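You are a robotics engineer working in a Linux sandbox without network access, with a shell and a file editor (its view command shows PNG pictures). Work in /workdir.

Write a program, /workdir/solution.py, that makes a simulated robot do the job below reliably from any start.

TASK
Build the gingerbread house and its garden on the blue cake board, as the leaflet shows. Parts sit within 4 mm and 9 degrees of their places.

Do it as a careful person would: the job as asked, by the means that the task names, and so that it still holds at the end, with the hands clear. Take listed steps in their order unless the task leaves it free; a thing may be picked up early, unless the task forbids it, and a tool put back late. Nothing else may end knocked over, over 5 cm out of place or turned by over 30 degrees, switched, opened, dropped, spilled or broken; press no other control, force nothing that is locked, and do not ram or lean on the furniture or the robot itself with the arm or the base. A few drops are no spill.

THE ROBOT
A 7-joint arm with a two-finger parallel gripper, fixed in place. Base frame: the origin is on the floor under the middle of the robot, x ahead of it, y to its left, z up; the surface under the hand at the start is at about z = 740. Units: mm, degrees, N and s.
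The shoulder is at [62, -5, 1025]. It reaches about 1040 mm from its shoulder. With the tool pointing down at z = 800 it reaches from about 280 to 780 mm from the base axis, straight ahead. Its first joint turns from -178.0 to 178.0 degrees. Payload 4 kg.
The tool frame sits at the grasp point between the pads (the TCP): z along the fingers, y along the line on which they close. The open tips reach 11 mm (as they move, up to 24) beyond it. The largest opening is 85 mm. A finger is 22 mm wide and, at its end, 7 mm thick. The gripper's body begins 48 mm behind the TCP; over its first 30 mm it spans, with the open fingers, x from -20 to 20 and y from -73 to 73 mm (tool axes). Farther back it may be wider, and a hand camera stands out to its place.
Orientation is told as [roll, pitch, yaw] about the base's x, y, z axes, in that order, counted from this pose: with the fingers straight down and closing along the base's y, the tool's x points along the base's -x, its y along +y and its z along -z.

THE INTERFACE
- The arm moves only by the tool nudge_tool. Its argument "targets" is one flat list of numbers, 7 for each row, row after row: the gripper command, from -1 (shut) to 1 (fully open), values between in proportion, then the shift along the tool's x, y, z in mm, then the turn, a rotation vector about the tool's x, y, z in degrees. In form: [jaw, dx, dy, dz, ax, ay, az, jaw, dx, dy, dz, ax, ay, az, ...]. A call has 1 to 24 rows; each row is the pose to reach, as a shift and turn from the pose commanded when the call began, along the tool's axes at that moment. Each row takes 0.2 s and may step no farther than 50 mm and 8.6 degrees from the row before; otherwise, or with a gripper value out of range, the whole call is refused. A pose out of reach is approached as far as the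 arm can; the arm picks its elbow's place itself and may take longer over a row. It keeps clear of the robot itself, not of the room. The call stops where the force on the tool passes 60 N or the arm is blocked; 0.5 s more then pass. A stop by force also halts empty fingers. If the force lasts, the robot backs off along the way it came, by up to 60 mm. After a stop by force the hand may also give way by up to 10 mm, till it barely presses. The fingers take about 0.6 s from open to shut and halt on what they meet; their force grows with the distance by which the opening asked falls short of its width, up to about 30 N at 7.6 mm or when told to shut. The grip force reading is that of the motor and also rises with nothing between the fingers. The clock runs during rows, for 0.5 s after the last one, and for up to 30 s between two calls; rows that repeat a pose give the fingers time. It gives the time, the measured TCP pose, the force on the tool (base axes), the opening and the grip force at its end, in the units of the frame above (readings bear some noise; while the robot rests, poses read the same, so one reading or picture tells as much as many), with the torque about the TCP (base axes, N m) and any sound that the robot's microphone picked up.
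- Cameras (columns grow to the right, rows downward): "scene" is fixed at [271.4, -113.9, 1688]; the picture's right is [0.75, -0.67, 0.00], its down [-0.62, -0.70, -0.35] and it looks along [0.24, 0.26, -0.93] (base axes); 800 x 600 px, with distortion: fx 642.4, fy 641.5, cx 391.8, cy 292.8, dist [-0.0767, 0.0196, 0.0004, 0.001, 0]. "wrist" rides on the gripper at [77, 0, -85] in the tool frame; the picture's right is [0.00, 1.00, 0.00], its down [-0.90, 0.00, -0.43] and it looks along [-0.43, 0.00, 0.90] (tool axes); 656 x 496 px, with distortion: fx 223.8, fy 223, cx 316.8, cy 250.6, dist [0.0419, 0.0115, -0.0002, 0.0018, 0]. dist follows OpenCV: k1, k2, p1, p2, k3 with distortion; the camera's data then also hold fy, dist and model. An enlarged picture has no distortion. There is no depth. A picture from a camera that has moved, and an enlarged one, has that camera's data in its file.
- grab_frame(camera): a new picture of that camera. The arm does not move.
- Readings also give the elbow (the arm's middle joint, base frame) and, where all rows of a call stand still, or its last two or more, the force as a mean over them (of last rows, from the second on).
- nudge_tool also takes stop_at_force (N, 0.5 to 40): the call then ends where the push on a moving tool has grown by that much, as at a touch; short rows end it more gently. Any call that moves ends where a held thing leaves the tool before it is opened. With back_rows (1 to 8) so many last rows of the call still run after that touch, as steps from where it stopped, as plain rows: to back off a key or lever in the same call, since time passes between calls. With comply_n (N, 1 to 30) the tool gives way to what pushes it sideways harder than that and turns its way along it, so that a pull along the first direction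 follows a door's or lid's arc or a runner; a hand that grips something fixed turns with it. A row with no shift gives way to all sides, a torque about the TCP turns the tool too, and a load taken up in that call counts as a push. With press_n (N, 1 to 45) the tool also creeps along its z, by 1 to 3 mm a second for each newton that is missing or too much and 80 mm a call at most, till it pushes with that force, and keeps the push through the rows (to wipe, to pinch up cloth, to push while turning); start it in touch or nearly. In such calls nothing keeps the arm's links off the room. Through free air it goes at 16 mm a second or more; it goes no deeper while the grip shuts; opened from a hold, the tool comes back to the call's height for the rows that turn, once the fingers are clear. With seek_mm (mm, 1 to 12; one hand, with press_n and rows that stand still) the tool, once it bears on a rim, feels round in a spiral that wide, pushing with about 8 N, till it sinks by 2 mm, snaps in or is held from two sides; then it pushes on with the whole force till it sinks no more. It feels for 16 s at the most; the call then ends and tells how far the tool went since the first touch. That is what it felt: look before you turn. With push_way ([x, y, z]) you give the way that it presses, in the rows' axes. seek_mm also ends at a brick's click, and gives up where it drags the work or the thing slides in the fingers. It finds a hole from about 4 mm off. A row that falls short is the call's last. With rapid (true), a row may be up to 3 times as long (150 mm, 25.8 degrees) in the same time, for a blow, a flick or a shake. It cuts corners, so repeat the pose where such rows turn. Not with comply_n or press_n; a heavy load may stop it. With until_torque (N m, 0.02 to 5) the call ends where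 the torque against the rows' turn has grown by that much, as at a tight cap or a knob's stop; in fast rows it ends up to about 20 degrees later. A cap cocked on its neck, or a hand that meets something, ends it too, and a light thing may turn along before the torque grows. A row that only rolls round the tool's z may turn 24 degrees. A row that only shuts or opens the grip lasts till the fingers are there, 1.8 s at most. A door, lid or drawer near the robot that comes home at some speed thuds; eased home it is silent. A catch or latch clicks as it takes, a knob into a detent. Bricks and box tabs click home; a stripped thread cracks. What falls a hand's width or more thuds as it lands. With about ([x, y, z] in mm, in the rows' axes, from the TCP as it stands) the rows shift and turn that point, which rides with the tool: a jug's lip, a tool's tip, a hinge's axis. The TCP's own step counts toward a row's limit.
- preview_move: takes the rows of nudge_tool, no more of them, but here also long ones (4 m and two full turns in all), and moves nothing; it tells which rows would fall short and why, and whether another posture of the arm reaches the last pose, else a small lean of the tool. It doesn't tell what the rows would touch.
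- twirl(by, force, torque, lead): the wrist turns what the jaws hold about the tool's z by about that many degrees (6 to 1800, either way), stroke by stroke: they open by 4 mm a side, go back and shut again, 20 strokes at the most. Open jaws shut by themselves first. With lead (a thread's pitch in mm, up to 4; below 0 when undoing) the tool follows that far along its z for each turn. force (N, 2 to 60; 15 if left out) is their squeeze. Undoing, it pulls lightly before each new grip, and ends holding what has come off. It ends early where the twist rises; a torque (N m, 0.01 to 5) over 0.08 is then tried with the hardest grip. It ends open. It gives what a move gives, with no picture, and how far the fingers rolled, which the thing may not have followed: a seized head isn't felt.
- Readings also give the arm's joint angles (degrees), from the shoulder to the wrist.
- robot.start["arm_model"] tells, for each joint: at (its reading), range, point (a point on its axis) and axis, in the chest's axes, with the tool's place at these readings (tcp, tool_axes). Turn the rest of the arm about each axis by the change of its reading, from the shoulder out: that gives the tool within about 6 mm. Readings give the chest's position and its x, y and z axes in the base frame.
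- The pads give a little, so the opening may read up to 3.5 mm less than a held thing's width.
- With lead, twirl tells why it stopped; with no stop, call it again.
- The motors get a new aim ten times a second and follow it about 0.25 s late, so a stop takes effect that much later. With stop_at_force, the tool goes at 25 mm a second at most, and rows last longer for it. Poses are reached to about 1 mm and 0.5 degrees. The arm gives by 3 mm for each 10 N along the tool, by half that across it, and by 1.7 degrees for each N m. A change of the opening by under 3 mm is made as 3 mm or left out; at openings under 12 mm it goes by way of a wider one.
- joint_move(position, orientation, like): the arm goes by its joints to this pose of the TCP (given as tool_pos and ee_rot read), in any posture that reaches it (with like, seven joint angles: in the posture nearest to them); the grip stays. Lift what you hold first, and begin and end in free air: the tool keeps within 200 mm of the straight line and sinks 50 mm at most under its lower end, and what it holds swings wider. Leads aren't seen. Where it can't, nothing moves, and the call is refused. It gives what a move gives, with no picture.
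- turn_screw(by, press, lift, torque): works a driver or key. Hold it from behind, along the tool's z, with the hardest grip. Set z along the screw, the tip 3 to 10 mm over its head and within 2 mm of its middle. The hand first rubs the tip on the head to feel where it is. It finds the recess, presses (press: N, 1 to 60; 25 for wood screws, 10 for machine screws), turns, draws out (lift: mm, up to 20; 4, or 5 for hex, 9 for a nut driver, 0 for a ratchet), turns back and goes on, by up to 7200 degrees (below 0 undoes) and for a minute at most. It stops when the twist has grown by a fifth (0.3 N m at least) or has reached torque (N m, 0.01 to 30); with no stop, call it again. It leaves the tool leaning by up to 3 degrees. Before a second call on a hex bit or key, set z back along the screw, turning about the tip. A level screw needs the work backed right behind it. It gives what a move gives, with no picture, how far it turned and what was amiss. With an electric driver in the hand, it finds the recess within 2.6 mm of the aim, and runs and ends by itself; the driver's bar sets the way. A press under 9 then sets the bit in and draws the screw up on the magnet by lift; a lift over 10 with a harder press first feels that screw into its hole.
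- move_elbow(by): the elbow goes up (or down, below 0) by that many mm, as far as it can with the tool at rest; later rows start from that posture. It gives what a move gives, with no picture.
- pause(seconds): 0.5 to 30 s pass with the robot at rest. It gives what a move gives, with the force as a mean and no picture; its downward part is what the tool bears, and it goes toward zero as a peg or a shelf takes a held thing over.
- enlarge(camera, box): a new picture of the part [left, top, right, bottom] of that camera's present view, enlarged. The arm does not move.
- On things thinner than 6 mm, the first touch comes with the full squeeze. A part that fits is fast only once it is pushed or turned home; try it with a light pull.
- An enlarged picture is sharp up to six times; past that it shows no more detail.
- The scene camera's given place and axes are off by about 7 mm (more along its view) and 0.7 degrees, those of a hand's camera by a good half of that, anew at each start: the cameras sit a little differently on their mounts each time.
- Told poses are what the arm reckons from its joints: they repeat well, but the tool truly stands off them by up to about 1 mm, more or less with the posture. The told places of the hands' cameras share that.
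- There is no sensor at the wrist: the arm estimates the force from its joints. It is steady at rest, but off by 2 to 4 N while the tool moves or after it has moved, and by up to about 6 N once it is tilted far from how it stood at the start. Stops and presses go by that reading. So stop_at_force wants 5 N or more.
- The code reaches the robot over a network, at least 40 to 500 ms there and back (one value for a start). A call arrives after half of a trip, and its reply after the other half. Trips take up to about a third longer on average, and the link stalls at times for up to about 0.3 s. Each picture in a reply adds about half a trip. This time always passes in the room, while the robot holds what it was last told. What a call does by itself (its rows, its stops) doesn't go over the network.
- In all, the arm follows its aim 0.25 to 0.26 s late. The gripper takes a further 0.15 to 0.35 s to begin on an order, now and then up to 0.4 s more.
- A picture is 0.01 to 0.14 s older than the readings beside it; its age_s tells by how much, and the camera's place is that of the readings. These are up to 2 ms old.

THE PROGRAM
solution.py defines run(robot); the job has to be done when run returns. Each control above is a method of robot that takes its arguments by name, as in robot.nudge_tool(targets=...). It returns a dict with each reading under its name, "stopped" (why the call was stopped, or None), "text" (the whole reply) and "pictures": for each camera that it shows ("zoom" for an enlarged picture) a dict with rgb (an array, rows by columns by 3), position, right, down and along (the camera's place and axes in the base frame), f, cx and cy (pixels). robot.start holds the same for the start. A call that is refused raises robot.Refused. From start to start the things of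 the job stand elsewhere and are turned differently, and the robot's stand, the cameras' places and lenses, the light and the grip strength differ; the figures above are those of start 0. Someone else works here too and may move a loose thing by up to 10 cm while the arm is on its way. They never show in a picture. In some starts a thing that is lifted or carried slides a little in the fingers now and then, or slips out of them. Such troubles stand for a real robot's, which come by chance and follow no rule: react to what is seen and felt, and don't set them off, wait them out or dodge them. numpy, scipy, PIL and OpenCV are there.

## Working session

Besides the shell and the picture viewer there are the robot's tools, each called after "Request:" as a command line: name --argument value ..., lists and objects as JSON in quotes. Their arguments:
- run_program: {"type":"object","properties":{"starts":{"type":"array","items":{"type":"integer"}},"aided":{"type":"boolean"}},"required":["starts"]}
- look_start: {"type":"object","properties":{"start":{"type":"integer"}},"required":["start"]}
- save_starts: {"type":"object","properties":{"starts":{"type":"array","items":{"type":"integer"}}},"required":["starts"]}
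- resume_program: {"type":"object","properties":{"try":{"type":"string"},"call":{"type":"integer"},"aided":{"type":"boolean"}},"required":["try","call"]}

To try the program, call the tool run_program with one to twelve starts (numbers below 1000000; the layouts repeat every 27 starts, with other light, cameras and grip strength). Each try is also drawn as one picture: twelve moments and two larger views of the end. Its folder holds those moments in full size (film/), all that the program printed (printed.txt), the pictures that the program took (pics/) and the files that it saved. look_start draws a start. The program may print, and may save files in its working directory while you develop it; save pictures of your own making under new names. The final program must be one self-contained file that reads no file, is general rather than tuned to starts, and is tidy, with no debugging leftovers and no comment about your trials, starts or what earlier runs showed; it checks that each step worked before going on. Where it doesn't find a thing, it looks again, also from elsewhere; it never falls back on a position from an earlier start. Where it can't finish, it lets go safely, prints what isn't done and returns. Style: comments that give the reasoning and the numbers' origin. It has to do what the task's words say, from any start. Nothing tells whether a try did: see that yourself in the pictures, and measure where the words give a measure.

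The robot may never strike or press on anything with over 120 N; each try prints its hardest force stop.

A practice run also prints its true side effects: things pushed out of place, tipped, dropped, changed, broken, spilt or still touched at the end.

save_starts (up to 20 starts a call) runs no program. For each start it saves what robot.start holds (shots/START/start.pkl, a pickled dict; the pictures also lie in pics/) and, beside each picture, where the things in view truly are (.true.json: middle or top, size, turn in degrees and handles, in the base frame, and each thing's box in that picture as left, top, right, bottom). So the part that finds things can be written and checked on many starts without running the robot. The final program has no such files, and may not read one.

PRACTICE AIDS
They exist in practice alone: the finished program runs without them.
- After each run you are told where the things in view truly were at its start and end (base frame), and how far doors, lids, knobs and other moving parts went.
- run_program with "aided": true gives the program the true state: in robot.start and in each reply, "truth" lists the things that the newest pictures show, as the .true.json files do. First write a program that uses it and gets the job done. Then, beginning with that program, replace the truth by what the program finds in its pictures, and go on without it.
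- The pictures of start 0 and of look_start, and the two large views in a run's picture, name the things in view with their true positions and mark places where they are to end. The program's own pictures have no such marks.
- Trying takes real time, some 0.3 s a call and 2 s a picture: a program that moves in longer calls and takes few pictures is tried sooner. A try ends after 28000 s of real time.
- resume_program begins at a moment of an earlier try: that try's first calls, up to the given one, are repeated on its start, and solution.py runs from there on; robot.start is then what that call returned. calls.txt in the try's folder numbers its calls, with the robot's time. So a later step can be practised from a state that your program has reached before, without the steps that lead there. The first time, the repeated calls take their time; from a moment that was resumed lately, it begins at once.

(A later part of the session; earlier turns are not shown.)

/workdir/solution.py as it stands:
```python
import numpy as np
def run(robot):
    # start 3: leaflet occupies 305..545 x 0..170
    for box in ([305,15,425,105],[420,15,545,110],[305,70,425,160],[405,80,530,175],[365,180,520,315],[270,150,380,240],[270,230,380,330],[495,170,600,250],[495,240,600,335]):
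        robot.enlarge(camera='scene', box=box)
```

Request:
run_program --starts '[3]' --aided true

```text
start 3: the program ran to its end; ended at 3 s after 9 calls; force stops 0; side effects: none; picture: runs/004_start3/film.png
truly, at the start (base frame, mm): blue cake board middle [293.0, 503.0, 754.0], turned -46.0 degrees; gingerbread window gable middle [161.0, 723.0, 803.0], turned -44.0 degrees; gingerbread door gable middle [192.0, 755.0, 803.0], turned -44.0 degrees; gingerbread side piece middle [3.0, 562.0, 781.0], turned -44.0 degrees; gingerbread side piece middle [35.0, 594.0, 781.0], turned -44.0 degrees; gingerbread roof piece middle [421.0, 325.0, 762.0], turned 45.0 degrees; gingerbread roof piece middle [486.0, 390.0, 762.0], turned 45.0 degrees; gingerbread chimney middle [542.0, 446.0, 768.0], turned -45.0 degrees; forked tree half middle [98.0, 659.0, 783.0], turned -44.0 degrees; pointed tree half middle [129.0, 691.0, 793.0], turned -44.0 degrees; gingerbread figure middle [66.0, 626.0, 783.0], turned -44.0 degrees; red lollipop middle [574.0, 411.0, 784.0], turned -45.0 degrees; yellow lollipop middle [511.0, 479.0, 784.0], turned -45.0 degrees; gingerbread fence middle [347.0, 251.0, 766.0], turned -45.0 degrees; gingerbread fence middle [377.0, 281.0, 766.0], turned -45.0 degrees; peg block middle [467.0, 142.0, 760.0], turned -45.0 degrees
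truly, at the end (base frame, mm): blue cake board middle [293.0, 503.0, 754.0], turned -46.0 degrees; gingerbread window gable middle [161.0, 723.0, 803.0], turned -44.0 degrees; gingerbread door gable middle [192.0, 755.0, 803.0], turned -44.0 degrees; gingerbread side piece middle [3.0, 562.0, 781.0], turned -44.0 degrees; gingerbread side piece middle [35.0, 594.0, 781.0], turned -44.0 degrees; gingerbread roof piece middle [421.0, 325.0, 762.0], turned 45.0 degrees; gingerbread roof piece middle [486.0, 390.0, 762.0], turned 45.0 degrees; gingerbread chimney middle [542.0, 446.0, 768.0], turned -45.0 degrees; forked tree half middle [98.0, 659.0, 783.0], turned -44.0 degrees; pointed tree half middle [129.0, 691.0, 793.0], turned -44.0 degrees; gingerbread figure middle [66.0, 626.0, 783.0], turned -44.0 degrees; red lollipop middle [574.0, 411.0, 784.0], turned -45.0 degrees; yellow lollipop middle [511.0, 479.0, 784.0], turned -45.0 degrees; gingerbread fence middle [347.0, 251.0, 766.0], turned -45.0 degrees; gingerbread fence middle [377.0, 281.0, 766.0], turned -45.0 degrees; peg block middle [467.0, 142.0, 760.0], turned -45.0 degrees
```

```bash
cd /workdir; cat > mosaic.py <<'EOF'
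import sys,cv2,numpy as np
out=sys.argv[1]; cols=int(sys.argv[2]); w=int(sys.argv[3]); fs=sys.argv[4:]
ims=[]
for f in fs:
    im=cv2.imread(f); h=w*3//4
    s=min(w/im.shape[1],h/im.shape[0]); im=cv2.resize(im,None,fx=s,fy=s,interpolation=cv2.INTER_AREA if s<1 else cv2.INTER_CUBIC)
    c=np.zeros((h,w,3),np.uint8); c[:im.shape[0],:im.shape[1]]=im[:h,:w]
    cv2.putText(c,f.split('/')[-1][:-4],(5,15),0,.5,(0,255,255),1); ims.append(c)
while len(ims)%cols: ims.append(np.zeros_like(ims[0]))
cv2.imwrite(out,np.vstack([np.hstack(ims[i:i+cols]) for i in range(0,len(ims),cols)]))
EOF
python3 mosaic.py pics/a.png 2 800 runs/004_start3/pics/00[1-4]_zoom.png; python3 mosaic.py pics/b.png 2 800 runs/004_start3/pics/00[6-9]_zoom.png
```

```text
(no output)
```

View /workdir/pics/a.png

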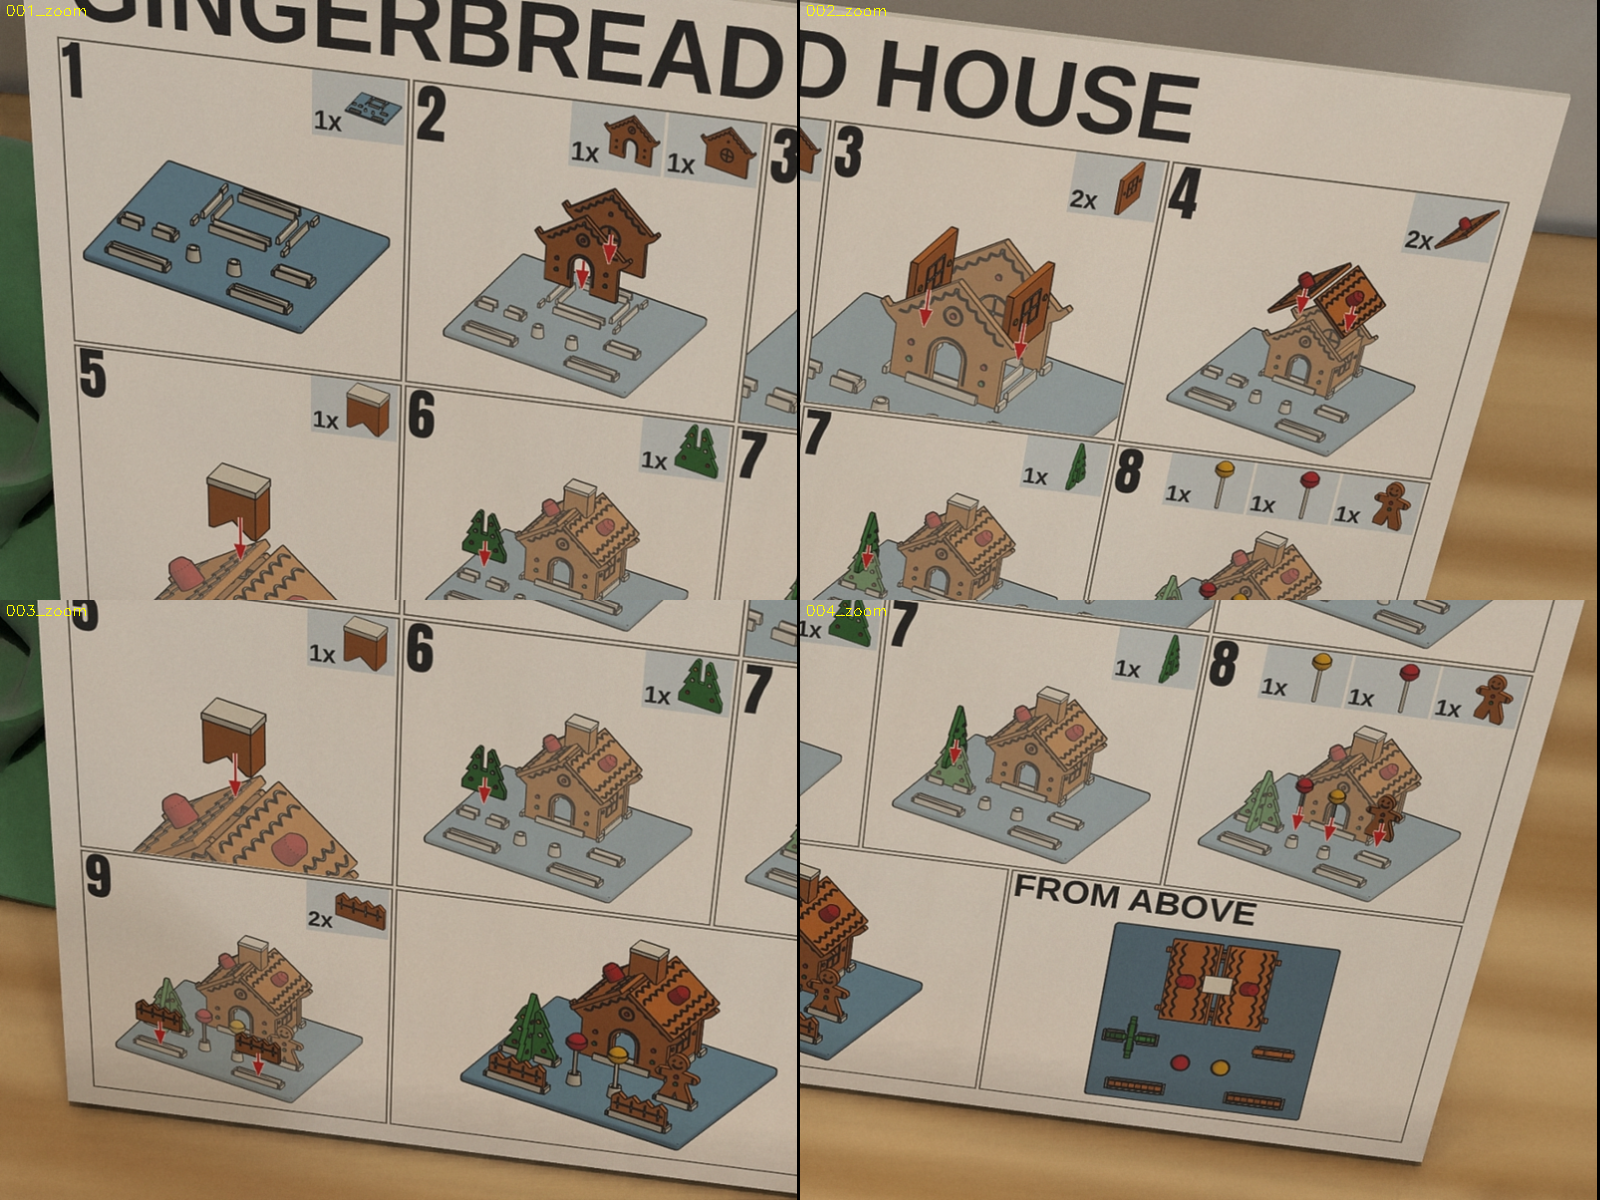

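View /workdir/pics/b.png

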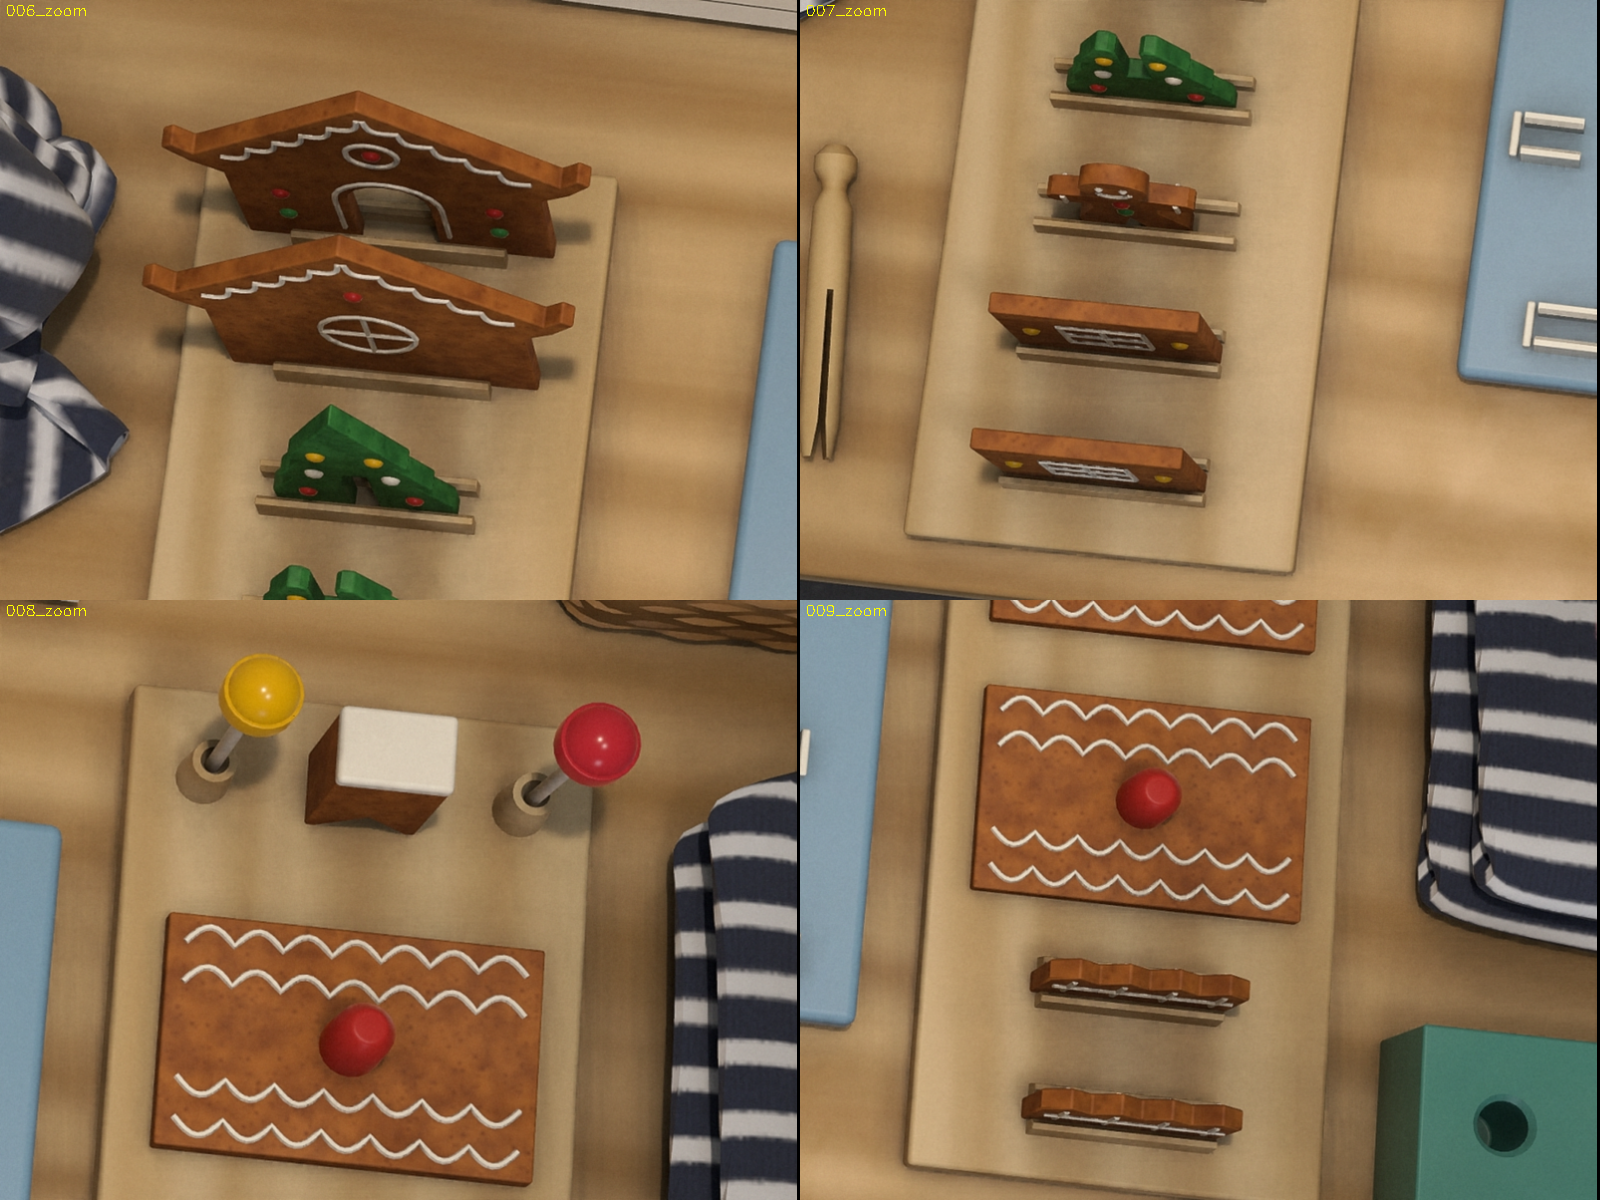

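```bash
cd /workdir; mkdir -p dev; cat > dev/xbase.py <<'EOF'
import numpy as np, pickle, time
from scipy.spatial.transform import Rotation as Rot
R0=np.diag([-1.,1,-1])
def pose_of(r):
    T=np.eye(4); T[:3,:3]=Rot.from_euler('xyz',r['ee_rot'],degrees=True).as_matrix()@R0; T[:3,3]=r['tool_pos']; return T
def mk(p,yaw=0,pitch=0,roll=0):
    # yaw about z, then pitch about the tool's own y, roll about own x
    T=np.eye(4); T[:3,:3]=Rot.from_euler('z',yaw,degrees=True).as_matrix()@R0@Rot.from_euler('y',pitch,degrees=True).as_matrix()@Rot.from_euler('x',roll,degrees=True).as_matrix(); T[:3,3]=p; return T
class X:
    def __init__(s,robot):
        s.r=robot; s.last=robot.start; s.cmd=pose_of(robot.start); s.jaw=1; s.log=[]; s.n=0
    def go(s,*Ts,jaw=None,step=40,hold=1,**kw):
        if jaw is not None: s.jaw=jaw
        P=[]; A=s.cmd
        for B in Ts:
            rv=Rot.from_matrix(A[:3,:3].T@B[:3,:3]).as_rotvec()
            n=int(max(1,np.ceil(np.linalg.norm(B[:3,3]-A[:3,3])/step),np.ceil(np.degrees(np.linalg.norm(rv))/8)))
            for i in range(1,n+1):
                T=np.eye(4); T[:3,:3]=A[:3,:3]@Rot.from_rotvec(rv*i/n).as_matrix(); T[:3,3]=A[:3,3]+(B[:3,3]-A[:3,3])*i/n; P.append(T)
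            A=B
        P+= [P[-1]]*hold
        while P:
            C,P=P[:24],P[24:]; rows=[]
            for T in C:
                D=np.linalg.inv(s.cmd)@T; rows+=[s.jaw,*D[:3,3],*Rot.from_matrix(D[:3,:3]).as_rotvec(degrees=True)]
            s.last=s.r.nudge_tool(targets=[float(v) for v in rows],**kw); s.cmd=C[-1]
            M=pose_of(s.last); 
            print('t',s.last['t'],'err',np.round(M[:3,3]-s.cmd[:3,3],2),np.round(Rot.from_matrix(M[:3,:3]@s.cmd[:3,:3].T).as_rotvec(degrees=True),2),'F',s.last['force'],'open',s.last['opening'],s.last['grasp_force'],'q',s.last['joint angles'],s.last['stopped'],list(s.last['pictures']))
            if s.last['stopped']: s.cmd=M; break
        return s.last
    def zoom(s,box,cam='wrist',tag=''):
        r=s.r.enlarge(camera=cam,box=[int(v) for v in box]); p=r['pictures']['zoom']
        s.log.append(dict(tag=tag,cam=cam,pic=p,T=pose_of(s.last),opening=s.last['opening'],truth=r.get('truth'))); return r
    def save(s): pickle.dump(s.log,open('log.pkl','wb'))
EOF
cat dev/xbase.py > solution.py; cat >> solution.py <<'EOF'
def run(robot):
    x=X(robot)
    print(robot.start.get('truth'))
    t=time.time()
    r=x.go(mk([578,207,900],0)); print(r['text']); print(r.keys(), time.time()-t)
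    r=x.zoom([130,60,510,340]); print(r['text']); print({k:v for k,v in r['pictures']['zoom'].items() if k!='rgb'}, r['pictures']['zoom']['rgb'].shape)
    for yaw in (0,90,-90):
        x.go(mk([578,207,860],yaw,-25))
        for b in ([0,0,656,400],[130,60,330,210],[310,60,510,210],[130,190,330,340],[310,190,510,340]): x.zoom(b,tag='board')
    x.go(mk([578,207,900],0),jaw=-0.5,hold=3)
    x.zoom([220,240,420,390],tag='fingers')
    x.go(mk([578,207,900],0),jaw=-1,hold=3)
    x.zoom([220,240,420,390],tag='fingers')
    print(robot.preview_move(targets=[1,0,0,0,0,0,170,1,0,0,0,0,0,300,1,-500,0,0,0,0,0]))
    print(robot.pause(seconds=0.5))
    x.save()
EOF
```

```text
(no output)
```

Request:
run_program --starts '[6]' --aided true

```text
start 6: the program ran to its end; ended at 24 s after 26 calls; force stops 0; side effects: none; picture: runs/005_start6/film.png
truly, at the start (base frame, mm): blue cake board middle [578.0, 207.0, 754.0], turned -88.0 degrees; gingerbread window gable middle [578.0, 429.0, 803.0], turned -92.0 degrees; gingerbread door gable middle [623.0, 427.0, 803.0], turned -92.0 degrees; gingerbread side piece middle [353.0, 436.0, 781.0], turned -92.0 degrees; gingerbread side piece middle [398.0, 435.0, 781.0], turned -92.0 degrees; gingerbread roof piece middle [478.0, -18.0, 762.0], turned 0.0 degrees; gingerbread roof piece middle [570.0, -18.0, 762.0], turned 0.0 degrees; gingerbread chimney middle [648.0, -18.0, 768.0], turned -90.0 degrees; forked tree half middle [488.0, 432.0, 783.0], turned -92.0 degrees; pointed tree half middle [533.0, 430.0, 793.0], turned -92.0 degrees; gingerbread figure middle [443.0, 433.0, 783.0], turned -92.0 degrees; red lollipop middle [647.0, -66.0, 784.0], turned -90.0 degrees; yellow lollipop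 middle [650.0, 27.0, 784.0], turned -90.0 degrees; gingerbread fence middle [373.0, -18.0, 766.0], turned -90.0 degrees; gingerbread fence middle [415.0, -18.0, 766.0], turned -90.0 degrees; peg block middle [380.0, -180.0, 760.0], turned -90.0 degrees
truly, at the end (base frame, mm): blue cake board middle [578.0, 207.0, 754.0], turned -88.0 degrees; gingerbread window gable middle [578.0, 429.0, 803.0], turned -92.0 degrees; gingerbread door gable middle [623.0, 427.0, 803.0], turned -92.0 degrees; gingerbread side piece middle [353.0, 436.0, 781.0], turned -92.0 degrees; gingerbread side piece middle [398.0, 435.0, 781.0], turned -92.0 degrees; gingerbread roof piece middle [478.0, -18.0, 762.0], turned 0.0 degrees; gingerbread roof piece middle [570.0, -18.0, 762.0], turned 0.0 degrees; gingerbread chimney middle [648.0, -18.0, 768.0], turned -90.0 degrees; forked tree half middle [488.0, 432.0, 783.0], turned -92.0 degrees; pointed tree half middle [533.0, 430.0, 793.0], turned -92.0 degrees; gingerbread figure middle [443.0, 433.0, 783.0], turned -92.0 degrees; red lollipop middle [647.0, -66.0, 784.0], turned -90.0 degrees; yellow lollipop middle [650.0, 27.0, 784.0], turned -90.0 degrees; gingerbread fence middle [373.0, -18.0, 766.0], turned -90.0 degrees; gingerbread fence middle [415.0, -18.0, 766.0], turned -90.0 degrees; leaflet middle [841.0, 190.0, 873.0], turned -87.0 degrees
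, 'chest position': [-0.1, 0.1, 1025.0], 'chest axes': [[1.0, 0.0, 0.0], [0.0, 1.0, 0.0], [0.0, 0.0, 1.0]], 'truth': [{'name': 'blue cake board', 'centre': [578.0, 207.0, 754.0], 'size': [260.0, 235.0, 28.0], 'yaw': -88.0, 'tilt': 0, 'foot_top_z': [740.0, 768.0]}, {'name': 'gingerbread window gable', 'centre': [578.0, 429.0, 803.0], 'size': [133.0, 7.0, 106.0], 'yaw': -92.0, 'tilt': 0, 'foot_top_z': [750.0, 856.0]}, {'name': 'gingerbread door gable', 'centre': [623.0, 427.0, 803.0], 'size': [133.0, 7.0, 106.0], 'yaw': -92.0, 'tilt': 0, 'foot_top_z': [750.0, 856.0]}, {'name': 'gingerbread side piece', 'centre': [353.0, 436.0, 781.0], 'size': [69.0, 7.0, 62.0], 'yaw': -92.0, 'tilt': 0, 'foot_top_z': [750.0, 812.0]}, {'name': 'gingerbread side piece', 'centre': [398.0, 435.0, 781.0], 'size': [69.0, 7.0, 62.0], 'yaw': -92.0, 'tilt': 0, 'foot_top_z': [750.0, 812.0]}, {'name': 'gingerbread roof piece', 'centre': [478.0, -18.0, 762.0], 'size': [69.0, 108.0, 25.0], 'yaw': 0.0, 'tilt': 0, 'foot_top_z': [750.0, 775.0]}, {'name': 'gingerbread roof piece', 'centre': [570.0, -18.0, 762.0], 'size': [69.0, 108.0, 25.0], 'yaw': 0.0, 'tilt': 0, 'foot_top_z': [750.0, 775.0]}, {'name': 'gingerbread chimney', 'centre': [648.0, -18.0, 768.0], 'size': [32.0, 22.0, 36.0], 'yaw': -90.0, 'tilt': 0, 'foot_top_z': [750.0, 786.0]}, {'name': 'forked tree half', 'centre': [488.0, 432.0, 783.0], 'size': [58.0, 7.0, 66.0], 'yaw': -92.0, 'tilt': 0, 'foot_top_z': [750.0, 816.0]}, {'name': 'pointed tree half', 'centre': [533.0, 430.0, 793.0], 'size': [58.0, 7.0, 86.0], 'yaw': -92.0, 'tilt': 0, 'foot_top_z': [750.0, 836.0]}, {'name': 'gingerbread figure', 'centre': [443.0, 433.0, 783.0], 'size': [50.0, 7.0, 67.0], 'yaw': -92.0, 'tilt': 0, 'foot_top_z': [750.0, 817.0]}, {'name': 'red lollipop', 'centre': [647.0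, -66.0, 784.0], 'size': [22.0, 22.0, 67.0], 'yaw': -90.0, 'tilt': 3, 'foot_top_z': [749.0, 818.0]}, {'name': 'yellow lollipop', 'centre': [650.0, 27.0, 784.0], 'size': [22.0, 22.0, 67.0], 'yaw': -90.0, 'tilt': 3, 'foot_top_z': [749.0, 818.0]}, {'name': 'gingerbread fence', 'centre': [373.0, -18.0, 766.0], 'size': [64.0, 7.0, 33.0], 'yaw': -90.0, 'tilt': 0, 'foot_top_z': [750.0, 783.0]}, {'name': 'gingerbread fence', 'centre': [415.0, -18.0, 766.0], 'size': [64.0, 7.0, 33.0], 'yaw': -90.0, 'tilt': 0, 'foot_top_z': [750.0, 783.0]}, {'name': 'leaflet', 'centre': [841.0, 190.0, 873.0], 'size': [420.0, 193.0, 265.0], 'yaw': -87.0, 'tilt': 0, 'foot_top_z': [740.0, 1005.0]}], 'pictures': {}}
```

```bash
cd /workdir; d=$(ls -d runs/* | tail -1); cat $d/printed.txt | cut -c1-1500; ls $d $d/pics | head -80
```

```text
[{'name': 'blue cake board', 'centre': [578.0, 207.0, 754.0], 'size': [260.0, 235.0, 28.0], 'yaw': -88.0, 'tilt': 0, 'foot_top_z': [740.0, 768.0]}, {'name': 'gingerbread window gable', 'centre': [578.0, 429.0, 803.0], 'size': [133.0, 7.0, 106.0], 'yaw': -92.0, 'tilt': 0, 'foot_top_z': [750.0, 856.0]}, {'name': 'gingerbread door gable', 'centre': [623.0, 427.0, 803.0], 'size': [133.0, 7.0, 106.0], 'yaw': -92.0, 'tilt': 0, 'foot_top_z': [750.0, 856.0]}, {'name': 'gingerbread side piece', 'centre': [353.0, 436.0, 781.0], 'size': [69.0, 7.0, 62.0], 'yaw': -92.0, 'tilt': 0, 'foot_top_z': [750.0, 812.0]}, {'name': 'gingerbread side piece', 'centre': [398.0, 435.0, 781.0], 'size': [69.0, 7.0, 62.0], 'yaw': -92.0, 'tilt': 0, 'foot_top_z': [750.0, 812.0]}, {'name': 'gingerbread roof piece', 'centre': [478.0, -18.0, 762.0], 'size': [69.0, 108.0, 25.0], 'yaw': 0.0, 'tilt': 0, 'foot_top_z': [750.0, 775.0]}, {'name': 'gingerbread roof piece', 'centre': [570.0, -18.0, 762.0], 'size':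 [69.0, 108.0, 25.0], 'yaw': 0.0, 'tilt': 0, 'foot_top_z': [750.0, 775.0]}, {'name': 'gingerbread chimney', 'centre': [648.0, -18.0, 768.0], 'size': [32.0, 22.0, 36.0], 'yaw': -90.0, 'tilt': 0, 'foot_top_z': [750.0, 786.0]}, {'name': 'forked tree half', 'centre': [488.0, 432.0, 783.0], 'size': [58.0, 7.0, 66.0], 'yaw': -92.0, 'tilt': 0, 'foot_top_z': [750.0, 816.0]}, {'name': 'pointed tree half', 'centre': [533.0, 430.0, 793.0], 'size': [58.0, 7.0, 86.0], 'yaw': -92.0, 'tilt': 0, 'foot_top_z': [750.0, 836.0]}, 
t 2.6 err [ 0.   0.5 -0.1] [-0.1 -0.1  0.1] F [0.5, 0.9, -1.4] open 85.1 0.0 q [47.9, 48.1, 52.1, 76.1, -37.6, 73.5, -174.8] None []
t: 2.6
tool_pos: [578.0, 207.5, 899.9]
ee_rot: [-0.1, -0.1, 0.1]
force: [0.5, 0.9, -1.4]
moment: [-0.16, 0.08, 0.1]
opening: 85.1
grasp_force: 0.0
joint angles: [47.9, 48.1, 52.1, 76.1, -37.6, 73.5, -174.8]
elbow: [278.1, 229.0, 1302.0]
joints allow a turn about the tool's z of: [10.0, -360.0]
chest position: [-0.1, 0.1, 1025.0]
chest axes: [[1.0, 0.0001, 0.0], [-0.0001, 1.0, 0.0], [0.0, 0.0, 1.0]]
dict_keys(['stopped', 'text', 't', 'tool_pos', 'ee_rot', 'force', 'moment', 'opening', 'grasp_force', 'joint angles', 'elbow', "joints allow a turn about the tool's z of", 'chest position', 'chest axes', 'truth', 'pictures']) 1.0971102714538574
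1.79 times; it has an f, cx and cy of its own
{'position': array([501.2, 206.8, 984.3]), 'right': array([-8.0e-04,  1.0e+00, -2.1e-03]), 'down': array([0.9023, 0.0016, 0.431 ]), 'along': array([ 0.431 , -0.0016, -0.9023]), 'f': 400.3, 'cx': 324.1, 'cy': 336.4, 'age_s': 0.026} (502, 656, 3)
t 4.5 err [-0.8  0.4  0. ] [ 0.   0.1 -0. ] F [-0.1, -1.2, -2.1] open 85.1 0.1 q [66.2, 46.3, 61.5, 106.8, -60.9, 34.6, -154.6] None []
t 9.2 err [ 0.2 -0.2 -0.1] [ 0.2  -0.09  0.16] F [-0.4, 0.1, -1.8] open 85.1 0.1 q [22.2, 43.0, 23.8, 88.3, -49.2, 60.2, -65.5] None []
t 15.1 err [-0.2  0.5 -0.2] [ 1.400e-01 -2.000e-02  6.674e+01] F [0.0, -0.4, -1.9] open 85.1 0.1 q [72.5, 89.1, 113.1, 99.8, -87.2, 87.8, -175.2] None []
t 20.1 err [ 0.  -0.4  0.6] [ 0.17 -0.27 66.6 ] F [-0.4, -0.7, -1.5] open 21.2 0.0 q [56.4, 70.1, 96.0, 76.8, -72.1, 99.9, -90.4] None []
t 22.3 err [-0.1 -0.4  0.5] [ 0.17 -0.27 66.6 ] F [-0.5, -0.8, -1.5] open 0.0 16.9 q [56.4, 70.1, 96.0, 76.8, -72.1, 99.9, -90.4] None []
{'stopped': None, 'text': 'would fall short: row 1, 2, 3 (row 1: joint 7 at its end (1 is at the shoulder); short by 2.0 mm and 82.0 degrees; no clear posture reaches the last pose from here)', 'would fall short': 'row 1, 2, 3 (row 1: joint 7 at its end (1 is at the shoulder); short by 2.0 mm and 82.0 degrees; no clear posture reaches the last pose from here)', 'truth': [{'name': 'blue cake board', 'centre': [578.0, 207.0, 754.0], 'size': [260.0, 235.0, 28.0], 'yaw': -88.0, 'tilt': 0, 'foot_top_z': [740.0, 768.0]}, {'name': 'gingerbread window gable', 'centre': [578.0, 429.0, 803.0], 'size': [133.0, 7.0, 106.0], 'yaw': -92.0, 'tilt': 0, 'foot_top_z': [750.0, 856.0]}, {'name': 'gingerbread door gable', 'centre': [623.0, 427.0, 803.0], 'size': [133.0, 7.0, 106.0], 'yaw': -92.0, 'tilt': 0, 'foot_top_z':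 [750.0, 856.0]}, {'name': 'gingerbread side piece', 'centre': [353.0, 436.0, 781.0], 'size': [69.0, 7.0, 62.0], 'yaw': -92.0, 'tilt': 0, 'foot_top_z': [750.0, 812.0]}, {'name': 'gingerbread side piece', 'centre': [398.0, 435.0, 781.0], 'size': [69.0, 7.0, 62.0], 'yaw': -92.0, 'tilt': 0, 'foot_top_z': [750.0, 812.0]}, {'name': 'gingerbread roof piece', 'centre': [478.0, -18.0, 762.0], 'size': [69.0, 108.0, 25.0], 'yaw': 0.0, 'tilt': 0, 'foot_top_z': [750.0, 775.0]}, {'name': 'gingerbread roof piece', 'centre': [570.0, -18.0, 762.0], 'size': [69.0, 108.0, 25.0], 'yaw': 0.0, 'tilt': 0, 'foot_top_z': [750.0, 775.0]}, {'name': 'gingerbread chimney', 'centre': [648.0, -18.0, 768.0], 's
{'stopped': None, 'text': 't: 23.9\ntool_pos: [577.9, 206.6, 900.5]\nee_rot: [0.0, -0.3, 66.6]\nforce: [-0.5, -0.7, -1.5]\nmean force: [-0.53, -0.73, -1.51]\nmoment: [0.26, 0.01, 0.02]\nopening: 0.0\ngrasp_force: 15.8\njoint angles: [56.4, 70.1, 96.0, 76.8, -72.1, 99.9, -90.4]\nelbow: [289.9, 324.9, 1162.1]\nchest position: [-0.1, 0.1, 1025.0]\nchest axes: [[1.0, 0.0, 0.0], [0.0, 1.0, 0.0], [0.0, 0.0, 1.0]]', 't': 23.9, 'tool_pos': [577.9, 206.6, 900.5], 'ee_rot': [0.0, -0.3, 66.6], 'force': [-0.5, -0.7, -1.5], 'mean force': [-0.53, -0.73, -1.51], 'moment': [0.26, 0.01, 0.02], 'opening': 0.0, 'grasp_force': 15.8, 'joint angles': [56.4, 70.1, 96.0, 76.8, -72.1, 99.9, -90.4], 'elbow': [289.9, 324.9, 1162.1], 'chest position': [-0.1, 0.1, 1025.0], 'chest axes': [[1.0, 0.0, 0.0], [0.0, 1.0, 0.0], [0.0, 0.0, 1.0]], 'truth': [{'name': 'blue cake board', 'centre': [578.0, 207.0, 754.0], 'size': [260.0, 235.0, 28.0], 'yaw': -88.0, 'tilt': 0, 'foot_top_z': [740.0, 768.0]}, {'name': 'gingerbread window gable', 'centre': [578.0, 429.0, 803.0], 'size': [133.0, 7.0, 106.0], 'yaw': -92.0, 'tilt': 0, 'foot_top_z':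 [750.0, 856.0]}, {'name': 'gingerbread door gable', 'centre': [623.0, 427.0, 803.0], 'size': [133.0, 7.0, 106.0], 'yaw': -92.0, 'tilt': 0, 'foot_top_z': [750.0, 856.0]}, {'name': 'gingerbread side piece', 'centre': [353.0, 436.0, 781.0], 'size': [69.0, 7.0, 62.0], 'yaw': -92.0, 'tilt': 0, 'foot_top_z': [750.0, 812.0]}, {'name': 'gingerbread side piece', 'centre': [398.0, 435.0, 78
runs/005_start6:
calls.txt
film
film.png
log.pkl
pics
printed.txt
solution.py

runs/005_start6/pics:
000_scene.json
000_scene.png
000_wrist.json
000_wrist.png
002_zoom.json
002_zoom.png
004_zoom.json
004_zoom.png
005_zoom.json
005_zoom.png
006_zoom.json
006_zoom.png
008_zoom.json
008_zoom.png
009_zoom.json
009_zoom.png
011_zoom.json
011_zoom.png
012_zoom.json
012_zoom.png
013_zoom.json
013_zoom.png
014_zoom.json
014_zoom.png
015_zoom.json
015_zoom.png
018_zoom.json
018_zoom.png
019_zoom.json
019_zoom.png
021_zoom.json
021_zoom.png
022_zoom.json
022_zoom.png
023_zoom.json
023_zoom.png
025_zoom.json
025_zoom.png
028_zoom.json
028_zoom.png
```

```bash
cd /workdir; d=runs/005_start6/pics; python3 mosaic.py pics/a.png 3 640 $d/004_zoom.png $d/005_zoom.png $d/009_zoom.png $d/011_zoom.png $d/025_zoom.png $d/028_zoom.png; python3 mosaic.py pics/b.png 3 640 runs/005_start6/film/{03,06,09}*.png
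```

```text
(no output)
```

View /workdir/pics/a.png

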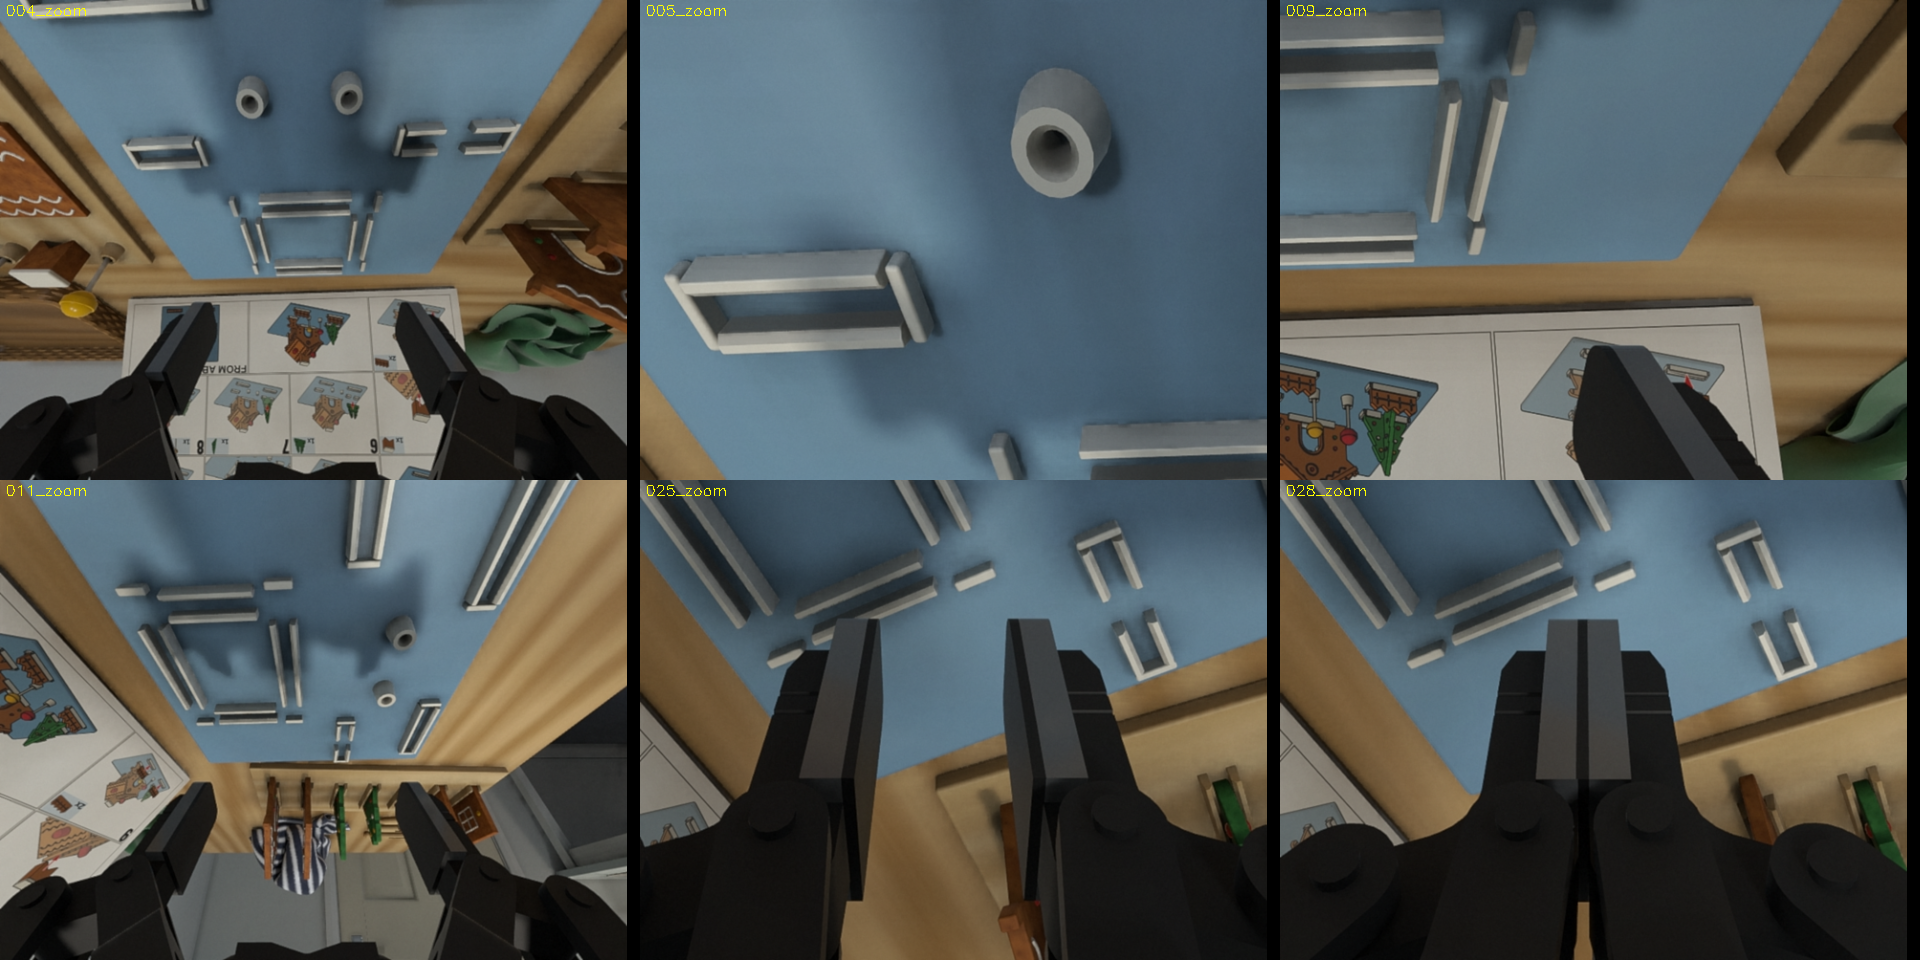

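View /workdir/pics/b.png

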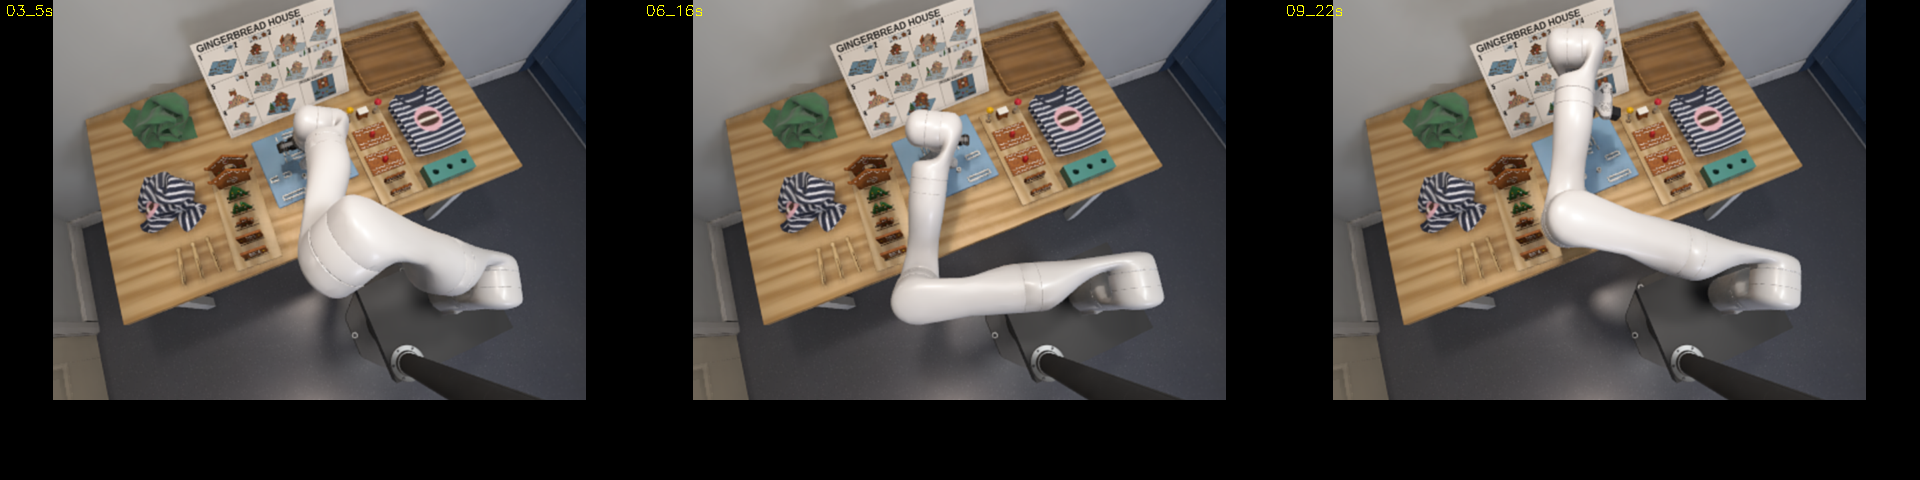

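```bash
cd /workdir; cat > dev/kin.py <<'EOF'
import numpy as np
from scipy.spatial.transform import Rotation as Rot
class Kin:
    def __init__(s, start):
        m=start['arm_model']; C=np.array(start['chest axes']).T; c=np.array(start['chest position'])
        s.at=np.radians(m['at']); s.lo,s.hi=np.radians(m['range']).T
        s.axis=np.array(m['axis'])@C.T; s.axis/=np.linalg.norm(s.axis,axis=1)[:,None]; s.point=np.array(m['point'])@C.T+c
        s.tool=np.eye(4); s.tool[:3,:3]=Rot.from_matrix(C@np.array(m['tool_axes']).T).as_matrix(); s.tool[:3,3]=C@m['tcp']+c
        s.K=np.array([np.cross(np.eye(3),a) for a in s.axis])
    def fk(s,q):
        q=np.atleast_2d(q); n=len(q); R=np.tile(np.eye(3),(n,1,1)); t=np.zeros((n,3)); A=np.empty((n,7,3)); P=np.empty((n,7,3))
        for j in range(7):
            A[:,j]=R@s.axis[j]; P[:,j]=R@s.point[j]+t
            d=(q[:,j]-s.at[j])[:,None,None]
            R=R@(np.eye(3)+np.sin(d)*s.K[j]+(1-np.cos(d))*(s.K[j]@s.K[j])); t=P[:,j]-R@s.point[j]
        T=np.tile(np.eye(4),(n,1,1)); T[:,:3,:3]=R@s.tool[:3,:3]; T[:,:3,3]=R@s.tool[:3,3]+t
        return T,A,P
    def ik(s,T,q=None,iters=40):
        T=np.asarray(T).reshape(-1,4,4); n=len(T)
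        if q is None:
            w=T[:,:3,3]-310*T[:,:3,2]-s.point[0]; az=np.arctan2(w[:,1],w[:,0])
            q=np.tile(np.radians([0,35,0,75,0,70,0.]),(n,1)); q[:,0]=az
            F=s.fk(q)[0]; D=np.swapaxes(F[:,:3,:3],1,2)@T[:,:3,:3]
            q[:,6]=-np.arctan2(D[:,1,0]-D[:,0,1],D[:,0,0]+D[:,1,1])
        q=np.array(np.broadcast_to(q,(n,7)))
        lo,hi=s.lo+np.radians(8),s.hi-np.radians(8)
        for i in range(iters):
            F,A,P=s.fk(q)
            e=np.hstack([(T[:,:3,3]-F[:,:3,3])/300,Rot.from_matrix(T[:,:3,:3]@np.swapaxes(F[:,:3,:3],1,2)).as_rotvec()])
            J=np.concatenate([np.cross(A,F[:,None,:3,3]-P)/300,A],2).transpose(0,2,1)
            g=np.zeros_like(q); g[:,2]=-0.15*q[:,2]
            g+=np.clip(lo+.25-q,0,None)-np.clip(q-hi+.25,0,None)
            if i>=iters-8: g*=0
            e2=e-(J@g[...,None])[...,0]
            dq=g+(J.transpose(0,2,1)@np.linalg.solve(J@J.transpose(0,2,1)+1e-3*np.eye(6),e2[...,None]))[...,0]
            q=np.clip(q+dq*np.minimum(1,.4/np.abs(dq).max(1,keepdims=True).clip(1e-9)),lo,hi)
        return q,np.linalg.norm(e,axis=1)*300
EOF
cat > /tmp/t.py <<'EOF'
import sys,pickle,time; sys.path.insert(0,'dev')
from kin import *; from xbase import *
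d=pickle.load(open('shots/6/start.pkl','rb')); k=Kin(d)
for q in ([47.9, 48.1, 52.1, 76.1, -37.6, 73.5, -174.8],[22.2, 43.0, 23.8, 88.3, -49.2, 60.2, -65.5],[56.4, 70.1, 96.0, 76.8, -72.1, 99.9, -90.4]):
    print(np.round(k.fk(np.radians(q))[0][0],2)[:3])
Ts=[mk([578,207,860],y,p) for y in range(0,360,30) for p in (0,25)]
t=time.time(); q,e=k.ik(Ts); print(time.time()-t)
for a,b in zip(q,e): print(np.round(np.degrees(a)),round(b,2))
EOF
python3 /tmp/t.py
```

```text
[[ -1.    -0.     0.   577.88]
 [ -0.     1.    -0.   207.19]
 [ -0.    -0.    -1.   899.95]]
[[ 0.0000e+00 -1.0000e+00  0.0000e+00  5.7795e+02]
 [-9.0000e-01 -0.0000e+00  4.3000e-01  2.0608e+02]
 [-4.3000e-01 -0.0000e+00 -9.0000e-01  8.6007e+02]]
[[-4.0000e-01 -9.2000e-01  0.0000e+00  5.7846e+02]
 [-9.2000e-01  4.0000e-01  1.0000e-02  2.0648e+02]
 [-1.0000e-02 -0.0000e+00 -1.0000e+00  9.0136e+02]]
0.013492584228515625
[ 18.  44.  -7.  78.   5.  59. 154.] 0.0
[ 14.  64. -13.  40.   2. 100. 158.] 0.0
[  34.   44.   22.   78.  -18.   61. -159.] 0.0
[  30.   65.   23.   38.  -15.  104. -165.] 0.0
[  22.   43.    0.   78.   -0.   59. -142.] 0.0
[  29.   60.    0.   47.   12.   94. -150.] 0.0
[  22.   43.    0.   78.   -0.   59. -112.] 0.0
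[  33.   53.    1.   63.   21.   79. -129.] 0.0
[ 22.  43.   0.  78.  -0.  59. -82.] 0.0
[  36.   45.    1.   80.   28.   60. -110.] 0.0
[ 22.  43.   0.  78.  -0.  59. -52.] 0.0
[ 36.  38.   3.  95.  33.  40. -88.] 0.0
[ 22.  43.   0.  78.  -0.  59. -22.] 0.0
[ 32.  33.   6. 105.  24.  21. -49.] 0.0
[22. 43.  0. 78. -0. 59.  8.] 0.0
[ 17.  33.  -4. 107. -10.  16.  20.] 0.0
[22. 43.  0. 78. -0. 59. 38.] 0.0
[  8.  36.  -5. 101. -32.  31.  74.] 0.0
[22. 43.  0. 78. -0. 59. 68.] 0.0
[  7.  42.  -2.  87. -31.  51. 101.] 0.0
[22. 43.  0. 78. -0. 59. 98.] 0.0
[  9.  49.  -1.  71. -24.  71. 121.] 0.0
[ 22.  43.   0.  78.  -0.  59. 128.] 0.0
[ 12.  57.  -0.  54. -16.  88. 141.] 0.0
```

```bash
cd /workdir; cat > dev/xtra.py <<'EOF'
CAM=np.eye(4); CAM[:3,3]=[77,0,-85]; _a=np.radians(25.5); CAM[:3,:3]=np.array([[0,1,0],[-np.cos(_a),0,-np.sin(_a)],[-np.sin(_a),0,np.cos(_a)]]).T
def lookat(p,yaw,pitch,dist,up=15):
    T=mk([0,0,0],yaw,pitch); d=T[:3,:3]@CAM[:3,:3]@[0,-np.sin(np.radians(up)),np.cos(np.radians(up))]
    T[:3,3]=np.array(p)-dist*d-T[:3,:3]@CAM[:3,3]; return T
class Y(X):
    def __init__(s,robot):
        super().__init__(robot); s.k=Kin(robot.start); s.w=robot.start['pictures']['wrist']; s.sc=robot.start['pictures']['scene']
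    def jm(s,T):
        q,e=s.k.ik(T)
        if e[0]>1: print('unreachable',T[:3,3],e); return False
        try: s.last=s.r.joint_move(position=T[:3,3].tolist(),orientation=Rot.from_matrix(T[:3,:3]@R0).as_euler('xyz',degrees=True).tolist(),like=np.degrees(q[0]).tolist())
        except s.r.Refused as ex: print('refused',ex); return False
        s.cmd=T.copy(); M=pose_of(s.last)
        print('jm t',s.last['t'],'err',np.round(M[:3,3]-T[:3,3],2),np.round(Rot.from_matrix(M[:3,:3]@T[:3,:3].T).as_rotvec(degrees=True),2),'dq',np.round(s.last['joint angles']-np.degrees(q[0])),s.last['stopped'])
        return True
    def around(s,p,r,cam='wrist',tag=''):
        if cam=='wrist': C=pose_of(s.last)@CAM; c=s.w
        else: c=s.sc; C=np.eye(4); C[:3,:3]=np.array([c['right'],c['down'],c['along']]).T; C[:3,3]=c['position']
        v=C[:3,:3].T@(np.array(p)-C[:3,3]); u=c['f']*v[:2]/v[2]+[c['cx'],c['cy']]; h=c['f']*r/v[2]; H,W=c['rgb'].shape[:2]
        return s.zoom([max(0,u[0]-h*1.32),max(0,u[1]-h),min(W,u[0]+h*1.32),min(H,u[1]+h)],cam,tag)
EOF
cat dev/xbase.py dev/kin.py dev/xtra.py > solution.py; cat >> solution.py <<'EOF'
def run(robot):
    x=Y(robot)
    x.go(mk([450,-93,1100]),jaw=1)
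    # gripper from the side
    for R,tag in ((np.array([[0,0,1],[0,-1,0],[1,0,0]]).T,'yz'),(np.array([[0,1,0],[0,0,1],[1,0,0]]).T,'xz')):
        T=np.eye(4); T[:3,:3]=Rot.from_euler('z',80,degrees=True).as_matrix()@R; T[:3,3]=[400,450,1150]
        if x.jm(T):
            for j in (1,-0.3,-1):
                x.go(T,jaw=j,hold=4); x.around(T[:3,3]-80*T[:3,2],130,'scene','grip'+tag)
    x.go(x.cmd,jaw=1,hold=4)
    x.jm(mk([520,207,1050],90))
    B=np.array([578,207,750.])
    for yaw,pitch in ((40,10),(90,10),(90,-20),(135,10),(180,10),(180,-15),(225,10),(270,10),(270,-20),(330,10),(350,-20)):
        if x.jm(lookat(B,yaw,pitch,240)):
            x.around(B,150,tag='board')
            if pitch==10 and yaw in (90,180,270):
                for d in ((55,0),(-60,-65),(-60,65)): x.around(B+[*d,0],65,tag='board')
    x.save()
EOF
```

```text
(no output)
```

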